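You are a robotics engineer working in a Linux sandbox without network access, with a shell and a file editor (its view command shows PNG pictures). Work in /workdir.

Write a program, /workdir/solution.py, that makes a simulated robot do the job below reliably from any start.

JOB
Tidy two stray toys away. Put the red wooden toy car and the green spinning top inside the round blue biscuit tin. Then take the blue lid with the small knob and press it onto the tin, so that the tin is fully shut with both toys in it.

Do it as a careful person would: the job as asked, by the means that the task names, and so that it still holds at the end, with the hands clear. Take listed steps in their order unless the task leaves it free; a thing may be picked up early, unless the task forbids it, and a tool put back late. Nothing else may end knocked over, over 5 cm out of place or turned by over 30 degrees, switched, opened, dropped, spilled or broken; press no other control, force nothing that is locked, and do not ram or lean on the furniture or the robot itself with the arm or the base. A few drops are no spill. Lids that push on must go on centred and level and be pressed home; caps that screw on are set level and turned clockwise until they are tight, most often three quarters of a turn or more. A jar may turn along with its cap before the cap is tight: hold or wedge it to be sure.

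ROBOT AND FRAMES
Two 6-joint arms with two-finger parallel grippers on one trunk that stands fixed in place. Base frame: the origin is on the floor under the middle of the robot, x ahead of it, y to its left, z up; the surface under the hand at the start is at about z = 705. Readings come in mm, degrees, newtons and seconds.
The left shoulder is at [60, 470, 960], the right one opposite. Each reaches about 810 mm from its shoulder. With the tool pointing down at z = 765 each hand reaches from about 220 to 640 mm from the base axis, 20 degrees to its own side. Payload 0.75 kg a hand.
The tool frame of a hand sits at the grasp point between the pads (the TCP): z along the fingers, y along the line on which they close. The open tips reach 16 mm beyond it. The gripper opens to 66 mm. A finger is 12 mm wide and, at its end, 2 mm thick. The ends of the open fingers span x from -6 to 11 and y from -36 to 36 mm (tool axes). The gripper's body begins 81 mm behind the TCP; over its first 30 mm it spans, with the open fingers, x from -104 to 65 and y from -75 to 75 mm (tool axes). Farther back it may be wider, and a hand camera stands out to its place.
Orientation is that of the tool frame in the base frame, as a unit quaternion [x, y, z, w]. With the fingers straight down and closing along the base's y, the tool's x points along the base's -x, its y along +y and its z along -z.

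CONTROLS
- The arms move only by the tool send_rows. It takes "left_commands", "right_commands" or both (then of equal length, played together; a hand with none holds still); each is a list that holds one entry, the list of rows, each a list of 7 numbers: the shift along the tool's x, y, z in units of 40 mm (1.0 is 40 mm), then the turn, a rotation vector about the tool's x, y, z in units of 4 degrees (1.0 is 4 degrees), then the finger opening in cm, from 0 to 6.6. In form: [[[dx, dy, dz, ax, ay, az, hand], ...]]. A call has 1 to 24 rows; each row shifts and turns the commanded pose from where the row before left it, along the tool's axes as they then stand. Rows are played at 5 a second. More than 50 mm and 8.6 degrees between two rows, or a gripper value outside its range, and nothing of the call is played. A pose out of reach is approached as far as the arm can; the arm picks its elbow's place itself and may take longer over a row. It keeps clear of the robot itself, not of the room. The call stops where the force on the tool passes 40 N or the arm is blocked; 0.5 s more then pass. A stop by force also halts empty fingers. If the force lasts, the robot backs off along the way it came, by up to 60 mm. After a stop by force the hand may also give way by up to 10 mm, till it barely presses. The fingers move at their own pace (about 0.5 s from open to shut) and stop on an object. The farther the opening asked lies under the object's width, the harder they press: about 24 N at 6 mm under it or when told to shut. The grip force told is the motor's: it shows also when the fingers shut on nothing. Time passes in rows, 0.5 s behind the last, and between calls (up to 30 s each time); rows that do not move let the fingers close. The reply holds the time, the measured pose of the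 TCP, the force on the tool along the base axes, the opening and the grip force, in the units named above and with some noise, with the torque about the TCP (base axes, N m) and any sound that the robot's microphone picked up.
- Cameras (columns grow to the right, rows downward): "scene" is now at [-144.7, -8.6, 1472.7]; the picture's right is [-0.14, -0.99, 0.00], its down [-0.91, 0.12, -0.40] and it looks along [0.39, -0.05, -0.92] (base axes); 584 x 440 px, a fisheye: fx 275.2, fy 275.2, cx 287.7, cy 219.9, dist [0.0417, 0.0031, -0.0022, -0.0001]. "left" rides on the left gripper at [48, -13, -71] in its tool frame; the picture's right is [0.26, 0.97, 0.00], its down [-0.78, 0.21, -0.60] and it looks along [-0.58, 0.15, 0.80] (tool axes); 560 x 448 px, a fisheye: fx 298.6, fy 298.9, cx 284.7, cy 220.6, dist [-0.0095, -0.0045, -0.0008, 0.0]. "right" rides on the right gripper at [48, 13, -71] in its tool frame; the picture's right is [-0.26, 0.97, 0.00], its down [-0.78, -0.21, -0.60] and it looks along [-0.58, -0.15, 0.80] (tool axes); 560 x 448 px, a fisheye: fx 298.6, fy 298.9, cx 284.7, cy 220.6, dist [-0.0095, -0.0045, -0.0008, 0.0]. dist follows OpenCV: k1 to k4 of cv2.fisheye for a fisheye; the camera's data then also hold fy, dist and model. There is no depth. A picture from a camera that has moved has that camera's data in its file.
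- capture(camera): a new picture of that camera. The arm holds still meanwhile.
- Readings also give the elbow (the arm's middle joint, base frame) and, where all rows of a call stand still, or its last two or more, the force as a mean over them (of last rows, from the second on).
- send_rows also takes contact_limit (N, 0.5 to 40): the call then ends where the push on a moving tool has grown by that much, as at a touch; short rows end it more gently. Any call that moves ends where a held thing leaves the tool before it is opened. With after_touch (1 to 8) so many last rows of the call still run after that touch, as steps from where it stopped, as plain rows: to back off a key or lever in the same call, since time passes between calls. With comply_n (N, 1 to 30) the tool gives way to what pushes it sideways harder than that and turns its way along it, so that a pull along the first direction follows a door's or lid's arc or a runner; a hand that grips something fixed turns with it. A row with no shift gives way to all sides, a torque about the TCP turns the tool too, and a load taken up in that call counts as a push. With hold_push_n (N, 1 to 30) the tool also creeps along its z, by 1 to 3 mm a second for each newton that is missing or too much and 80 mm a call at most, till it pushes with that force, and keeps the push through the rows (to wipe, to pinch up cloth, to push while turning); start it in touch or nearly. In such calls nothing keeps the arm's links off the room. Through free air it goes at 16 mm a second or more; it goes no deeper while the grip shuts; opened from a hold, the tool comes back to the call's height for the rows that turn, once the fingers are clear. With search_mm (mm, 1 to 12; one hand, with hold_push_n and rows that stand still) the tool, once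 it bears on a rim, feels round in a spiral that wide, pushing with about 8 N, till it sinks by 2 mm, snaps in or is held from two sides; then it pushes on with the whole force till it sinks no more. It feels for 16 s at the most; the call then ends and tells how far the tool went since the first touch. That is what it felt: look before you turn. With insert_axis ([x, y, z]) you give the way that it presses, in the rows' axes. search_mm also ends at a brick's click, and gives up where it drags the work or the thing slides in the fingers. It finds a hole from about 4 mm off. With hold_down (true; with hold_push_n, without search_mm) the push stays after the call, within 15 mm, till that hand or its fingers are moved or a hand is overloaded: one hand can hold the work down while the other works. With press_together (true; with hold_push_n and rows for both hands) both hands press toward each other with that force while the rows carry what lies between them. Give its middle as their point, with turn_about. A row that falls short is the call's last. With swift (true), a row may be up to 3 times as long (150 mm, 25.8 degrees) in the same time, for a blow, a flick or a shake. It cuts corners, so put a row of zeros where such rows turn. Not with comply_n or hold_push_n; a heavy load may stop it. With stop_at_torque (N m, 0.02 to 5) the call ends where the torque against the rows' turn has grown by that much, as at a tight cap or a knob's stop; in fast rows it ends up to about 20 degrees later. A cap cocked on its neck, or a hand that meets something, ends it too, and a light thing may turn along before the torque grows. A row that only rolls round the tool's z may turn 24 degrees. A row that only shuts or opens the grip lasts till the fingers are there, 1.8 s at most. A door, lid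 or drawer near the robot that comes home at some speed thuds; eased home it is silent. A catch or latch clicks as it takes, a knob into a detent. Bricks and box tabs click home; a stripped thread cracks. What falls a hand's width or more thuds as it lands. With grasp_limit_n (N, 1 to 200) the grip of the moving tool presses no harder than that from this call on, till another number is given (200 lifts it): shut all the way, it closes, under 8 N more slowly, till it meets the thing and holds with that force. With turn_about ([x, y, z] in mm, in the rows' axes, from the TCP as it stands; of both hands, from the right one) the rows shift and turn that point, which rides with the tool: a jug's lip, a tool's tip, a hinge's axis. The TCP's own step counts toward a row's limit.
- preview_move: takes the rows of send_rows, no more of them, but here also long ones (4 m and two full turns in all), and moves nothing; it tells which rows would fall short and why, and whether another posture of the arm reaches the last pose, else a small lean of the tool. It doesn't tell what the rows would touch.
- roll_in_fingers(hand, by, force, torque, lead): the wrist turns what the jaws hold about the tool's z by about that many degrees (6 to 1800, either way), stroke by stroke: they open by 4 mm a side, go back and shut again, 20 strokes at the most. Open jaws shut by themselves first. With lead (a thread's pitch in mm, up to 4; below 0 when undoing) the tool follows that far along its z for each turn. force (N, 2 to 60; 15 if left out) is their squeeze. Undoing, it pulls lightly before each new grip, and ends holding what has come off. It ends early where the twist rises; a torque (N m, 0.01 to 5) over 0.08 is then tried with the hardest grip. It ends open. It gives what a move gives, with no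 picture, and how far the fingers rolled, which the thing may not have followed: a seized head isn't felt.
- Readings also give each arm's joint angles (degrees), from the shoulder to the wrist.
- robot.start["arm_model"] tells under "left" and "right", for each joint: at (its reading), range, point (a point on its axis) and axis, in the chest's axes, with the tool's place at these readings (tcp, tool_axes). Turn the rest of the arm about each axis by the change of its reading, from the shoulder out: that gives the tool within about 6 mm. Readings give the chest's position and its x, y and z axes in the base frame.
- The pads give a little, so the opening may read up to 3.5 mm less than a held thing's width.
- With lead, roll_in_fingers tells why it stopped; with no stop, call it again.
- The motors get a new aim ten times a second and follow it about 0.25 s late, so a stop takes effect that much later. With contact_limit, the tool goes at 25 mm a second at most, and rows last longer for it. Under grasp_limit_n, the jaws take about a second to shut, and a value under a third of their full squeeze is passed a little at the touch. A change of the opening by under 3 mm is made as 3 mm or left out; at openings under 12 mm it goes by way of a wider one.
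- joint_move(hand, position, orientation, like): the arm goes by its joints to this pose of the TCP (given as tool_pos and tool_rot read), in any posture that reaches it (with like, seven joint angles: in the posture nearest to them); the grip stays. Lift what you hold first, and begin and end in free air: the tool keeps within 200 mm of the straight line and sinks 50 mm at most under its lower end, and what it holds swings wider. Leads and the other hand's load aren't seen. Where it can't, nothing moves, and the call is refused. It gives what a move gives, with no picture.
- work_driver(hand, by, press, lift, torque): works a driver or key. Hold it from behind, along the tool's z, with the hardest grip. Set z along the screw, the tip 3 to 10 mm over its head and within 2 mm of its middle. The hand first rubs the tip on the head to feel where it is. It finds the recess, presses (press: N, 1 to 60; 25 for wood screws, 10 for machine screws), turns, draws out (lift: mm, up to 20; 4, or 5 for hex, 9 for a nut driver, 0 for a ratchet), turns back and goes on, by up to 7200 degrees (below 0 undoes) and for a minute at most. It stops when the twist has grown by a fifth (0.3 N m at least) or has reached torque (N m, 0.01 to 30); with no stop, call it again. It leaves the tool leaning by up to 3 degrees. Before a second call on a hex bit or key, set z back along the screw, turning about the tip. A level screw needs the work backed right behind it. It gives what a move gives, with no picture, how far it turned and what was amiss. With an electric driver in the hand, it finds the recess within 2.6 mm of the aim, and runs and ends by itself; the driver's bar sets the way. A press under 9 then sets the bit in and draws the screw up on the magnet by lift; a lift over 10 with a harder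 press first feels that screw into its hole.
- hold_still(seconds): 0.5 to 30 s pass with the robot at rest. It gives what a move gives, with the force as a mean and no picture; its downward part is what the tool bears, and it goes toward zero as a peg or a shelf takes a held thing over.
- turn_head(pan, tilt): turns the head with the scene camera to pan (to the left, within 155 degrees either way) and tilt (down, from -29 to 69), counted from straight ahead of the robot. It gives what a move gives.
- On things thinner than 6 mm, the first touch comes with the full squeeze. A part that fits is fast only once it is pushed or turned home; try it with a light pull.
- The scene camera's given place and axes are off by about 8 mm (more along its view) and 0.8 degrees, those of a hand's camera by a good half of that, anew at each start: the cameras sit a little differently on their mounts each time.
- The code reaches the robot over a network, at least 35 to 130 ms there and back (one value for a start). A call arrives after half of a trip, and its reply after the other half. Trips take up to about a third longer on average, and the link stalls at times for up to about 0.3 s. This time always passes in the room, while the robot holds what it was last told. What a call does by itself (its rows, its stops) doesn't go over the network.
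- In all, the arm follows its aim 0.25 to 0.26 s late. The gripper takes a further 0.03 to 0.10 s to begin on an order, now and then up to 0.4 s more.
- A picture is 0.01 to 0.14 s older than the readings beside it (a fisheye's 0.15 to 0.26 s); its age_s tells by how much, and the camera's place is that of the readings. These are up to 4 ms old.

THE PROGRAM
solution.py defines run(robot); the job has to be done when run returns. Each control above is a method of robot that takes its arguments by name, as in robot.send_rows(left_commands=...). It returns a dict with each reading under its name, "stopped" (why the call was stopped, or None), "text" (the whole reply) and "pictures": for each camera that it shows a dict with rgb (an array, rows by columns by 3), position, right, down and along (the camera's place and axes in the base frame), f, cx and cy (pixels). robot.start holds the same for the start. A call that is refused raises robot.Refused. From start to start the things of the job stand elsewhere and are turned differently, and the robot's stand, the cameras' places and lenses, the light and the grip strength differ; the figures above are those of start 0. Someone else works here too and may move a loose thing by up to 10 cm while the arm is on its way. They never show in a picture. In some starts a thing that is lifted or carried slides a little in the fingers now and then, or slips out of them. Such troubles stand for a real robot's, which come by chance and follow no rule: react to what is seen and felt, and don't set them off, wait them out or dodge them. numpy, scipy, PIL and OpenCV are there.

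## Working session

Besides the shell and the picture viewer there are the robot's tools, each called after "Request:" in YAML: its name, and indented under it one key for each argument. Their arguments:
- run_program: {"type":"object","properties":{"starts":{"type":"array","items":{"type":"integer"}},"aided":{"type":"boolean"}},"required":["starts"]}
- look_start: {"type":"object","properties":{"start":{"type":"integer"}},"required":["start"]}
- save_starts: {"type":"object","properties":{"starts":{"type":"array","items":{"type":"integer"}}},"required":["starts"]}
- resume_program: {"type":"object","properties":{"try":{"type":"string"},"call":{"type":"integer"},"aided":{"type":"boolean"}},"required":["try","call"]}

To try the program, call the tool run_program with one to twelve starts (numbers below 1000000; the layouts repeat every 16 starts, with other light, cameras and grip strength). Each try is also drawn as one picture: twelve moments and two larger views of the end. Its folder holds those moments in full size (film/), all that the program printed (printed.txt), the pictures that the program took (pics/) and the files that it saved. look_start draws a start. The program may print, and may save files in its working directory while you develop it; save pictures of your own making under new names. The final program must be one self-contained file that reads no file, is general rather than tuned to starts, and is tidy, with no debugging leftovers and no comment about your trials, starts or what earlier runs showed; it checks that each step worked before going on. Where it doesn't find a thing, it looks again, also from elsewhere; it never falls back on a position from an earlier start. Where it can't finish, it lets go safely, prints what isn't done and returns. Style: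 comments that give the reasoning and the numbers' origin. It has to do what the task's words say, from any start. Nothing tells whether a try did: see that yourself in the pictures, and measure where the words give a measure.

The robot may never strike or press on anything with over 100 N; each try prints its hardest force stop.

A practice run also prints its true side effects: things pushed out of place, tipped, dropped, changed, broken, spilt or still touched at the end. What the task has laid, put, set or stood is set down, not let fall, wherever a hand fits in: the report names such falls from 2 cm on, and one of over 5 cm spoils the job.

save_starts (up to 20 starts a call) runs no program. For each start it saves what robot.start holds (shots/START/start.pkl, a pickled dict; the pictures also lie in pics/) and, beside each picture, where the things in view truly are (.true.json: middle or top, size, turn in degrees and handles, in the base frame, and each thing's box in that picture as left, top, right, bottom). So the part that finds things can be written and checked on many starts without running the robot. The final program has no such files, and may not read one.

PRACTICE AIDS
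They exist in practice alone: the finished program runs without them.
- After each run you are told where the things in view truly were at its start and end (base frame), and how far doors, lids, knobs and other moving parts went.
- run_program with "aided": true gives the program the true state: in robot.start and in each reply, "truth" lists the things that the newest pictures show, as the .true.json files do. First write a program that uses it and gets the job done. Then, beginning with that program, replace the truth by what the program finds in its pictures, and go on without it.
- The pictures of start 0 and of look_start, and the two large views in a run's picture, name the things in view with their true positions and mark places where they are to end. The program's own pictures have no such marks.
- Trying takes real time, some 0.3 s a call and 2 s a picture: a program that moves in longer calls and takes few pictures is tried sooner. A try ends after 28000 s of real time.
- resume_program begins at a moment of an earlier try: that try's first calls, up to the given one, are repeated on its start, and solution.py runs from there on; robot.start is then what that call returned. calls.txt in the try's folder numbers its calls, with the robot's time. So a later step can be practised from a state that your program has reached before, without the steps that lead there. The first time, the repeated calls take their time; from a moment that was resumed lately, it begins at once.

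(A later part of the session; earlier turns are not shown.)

```bash
cd /workdir && cp dev/final_candidate_1.py solution.py && cmp solution.py runs/027_start1023/solution.py && cmp solution.py runs/026_start1000/solution.py && echo "restored, identical to the tested program" && python3 -m py_compile solution.py && wc -l solution.py; for d in runs/026_* runs/027_*; do echo "$d: $(tr '\n' '|' < $d/printed.txt | cut -c1-400)"; done
```

```text
restored, identical to the tested program
1728 solution.py
runs/026_start1000: 
runs/026_start1001: 
runs/026_start1002: 
runs/026_start1003: 
runs/026_start1004: 
runs/026_start1005: 
runs/026_start1006: Trying again: the red car is not where it was.|Trying again: the red car lay too close to the tin.|
runs/026_start1007: 
runs/026_start1008: 
runs/026_start1009: Trying again: the red car is not where it was.|
runs/026_start1010: Trying again: stopped in row 5 (left hand): the held thing left the tool; the commanded pose is now the measured one.|Trying again: stopped in row 6 (left hand): the held thing left the tool; the commanded pose is now the measured one.|
runs/026_start1011: 
runs/027_start1012: 
runs/027_start1013: Trying again: the red car is not where it was.|
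runs/027_start1014: 
runs/027_start1015: 
runs/027_start1016: Trying again: the red car is not where it was.|
runs/027_start1017: 
runs/027_start1018: 
runs/027_start1019: 
runs/027_start1020: 
runs/027_start1021: 
runs/027_start1022: 
runs/027_start1023: 
```

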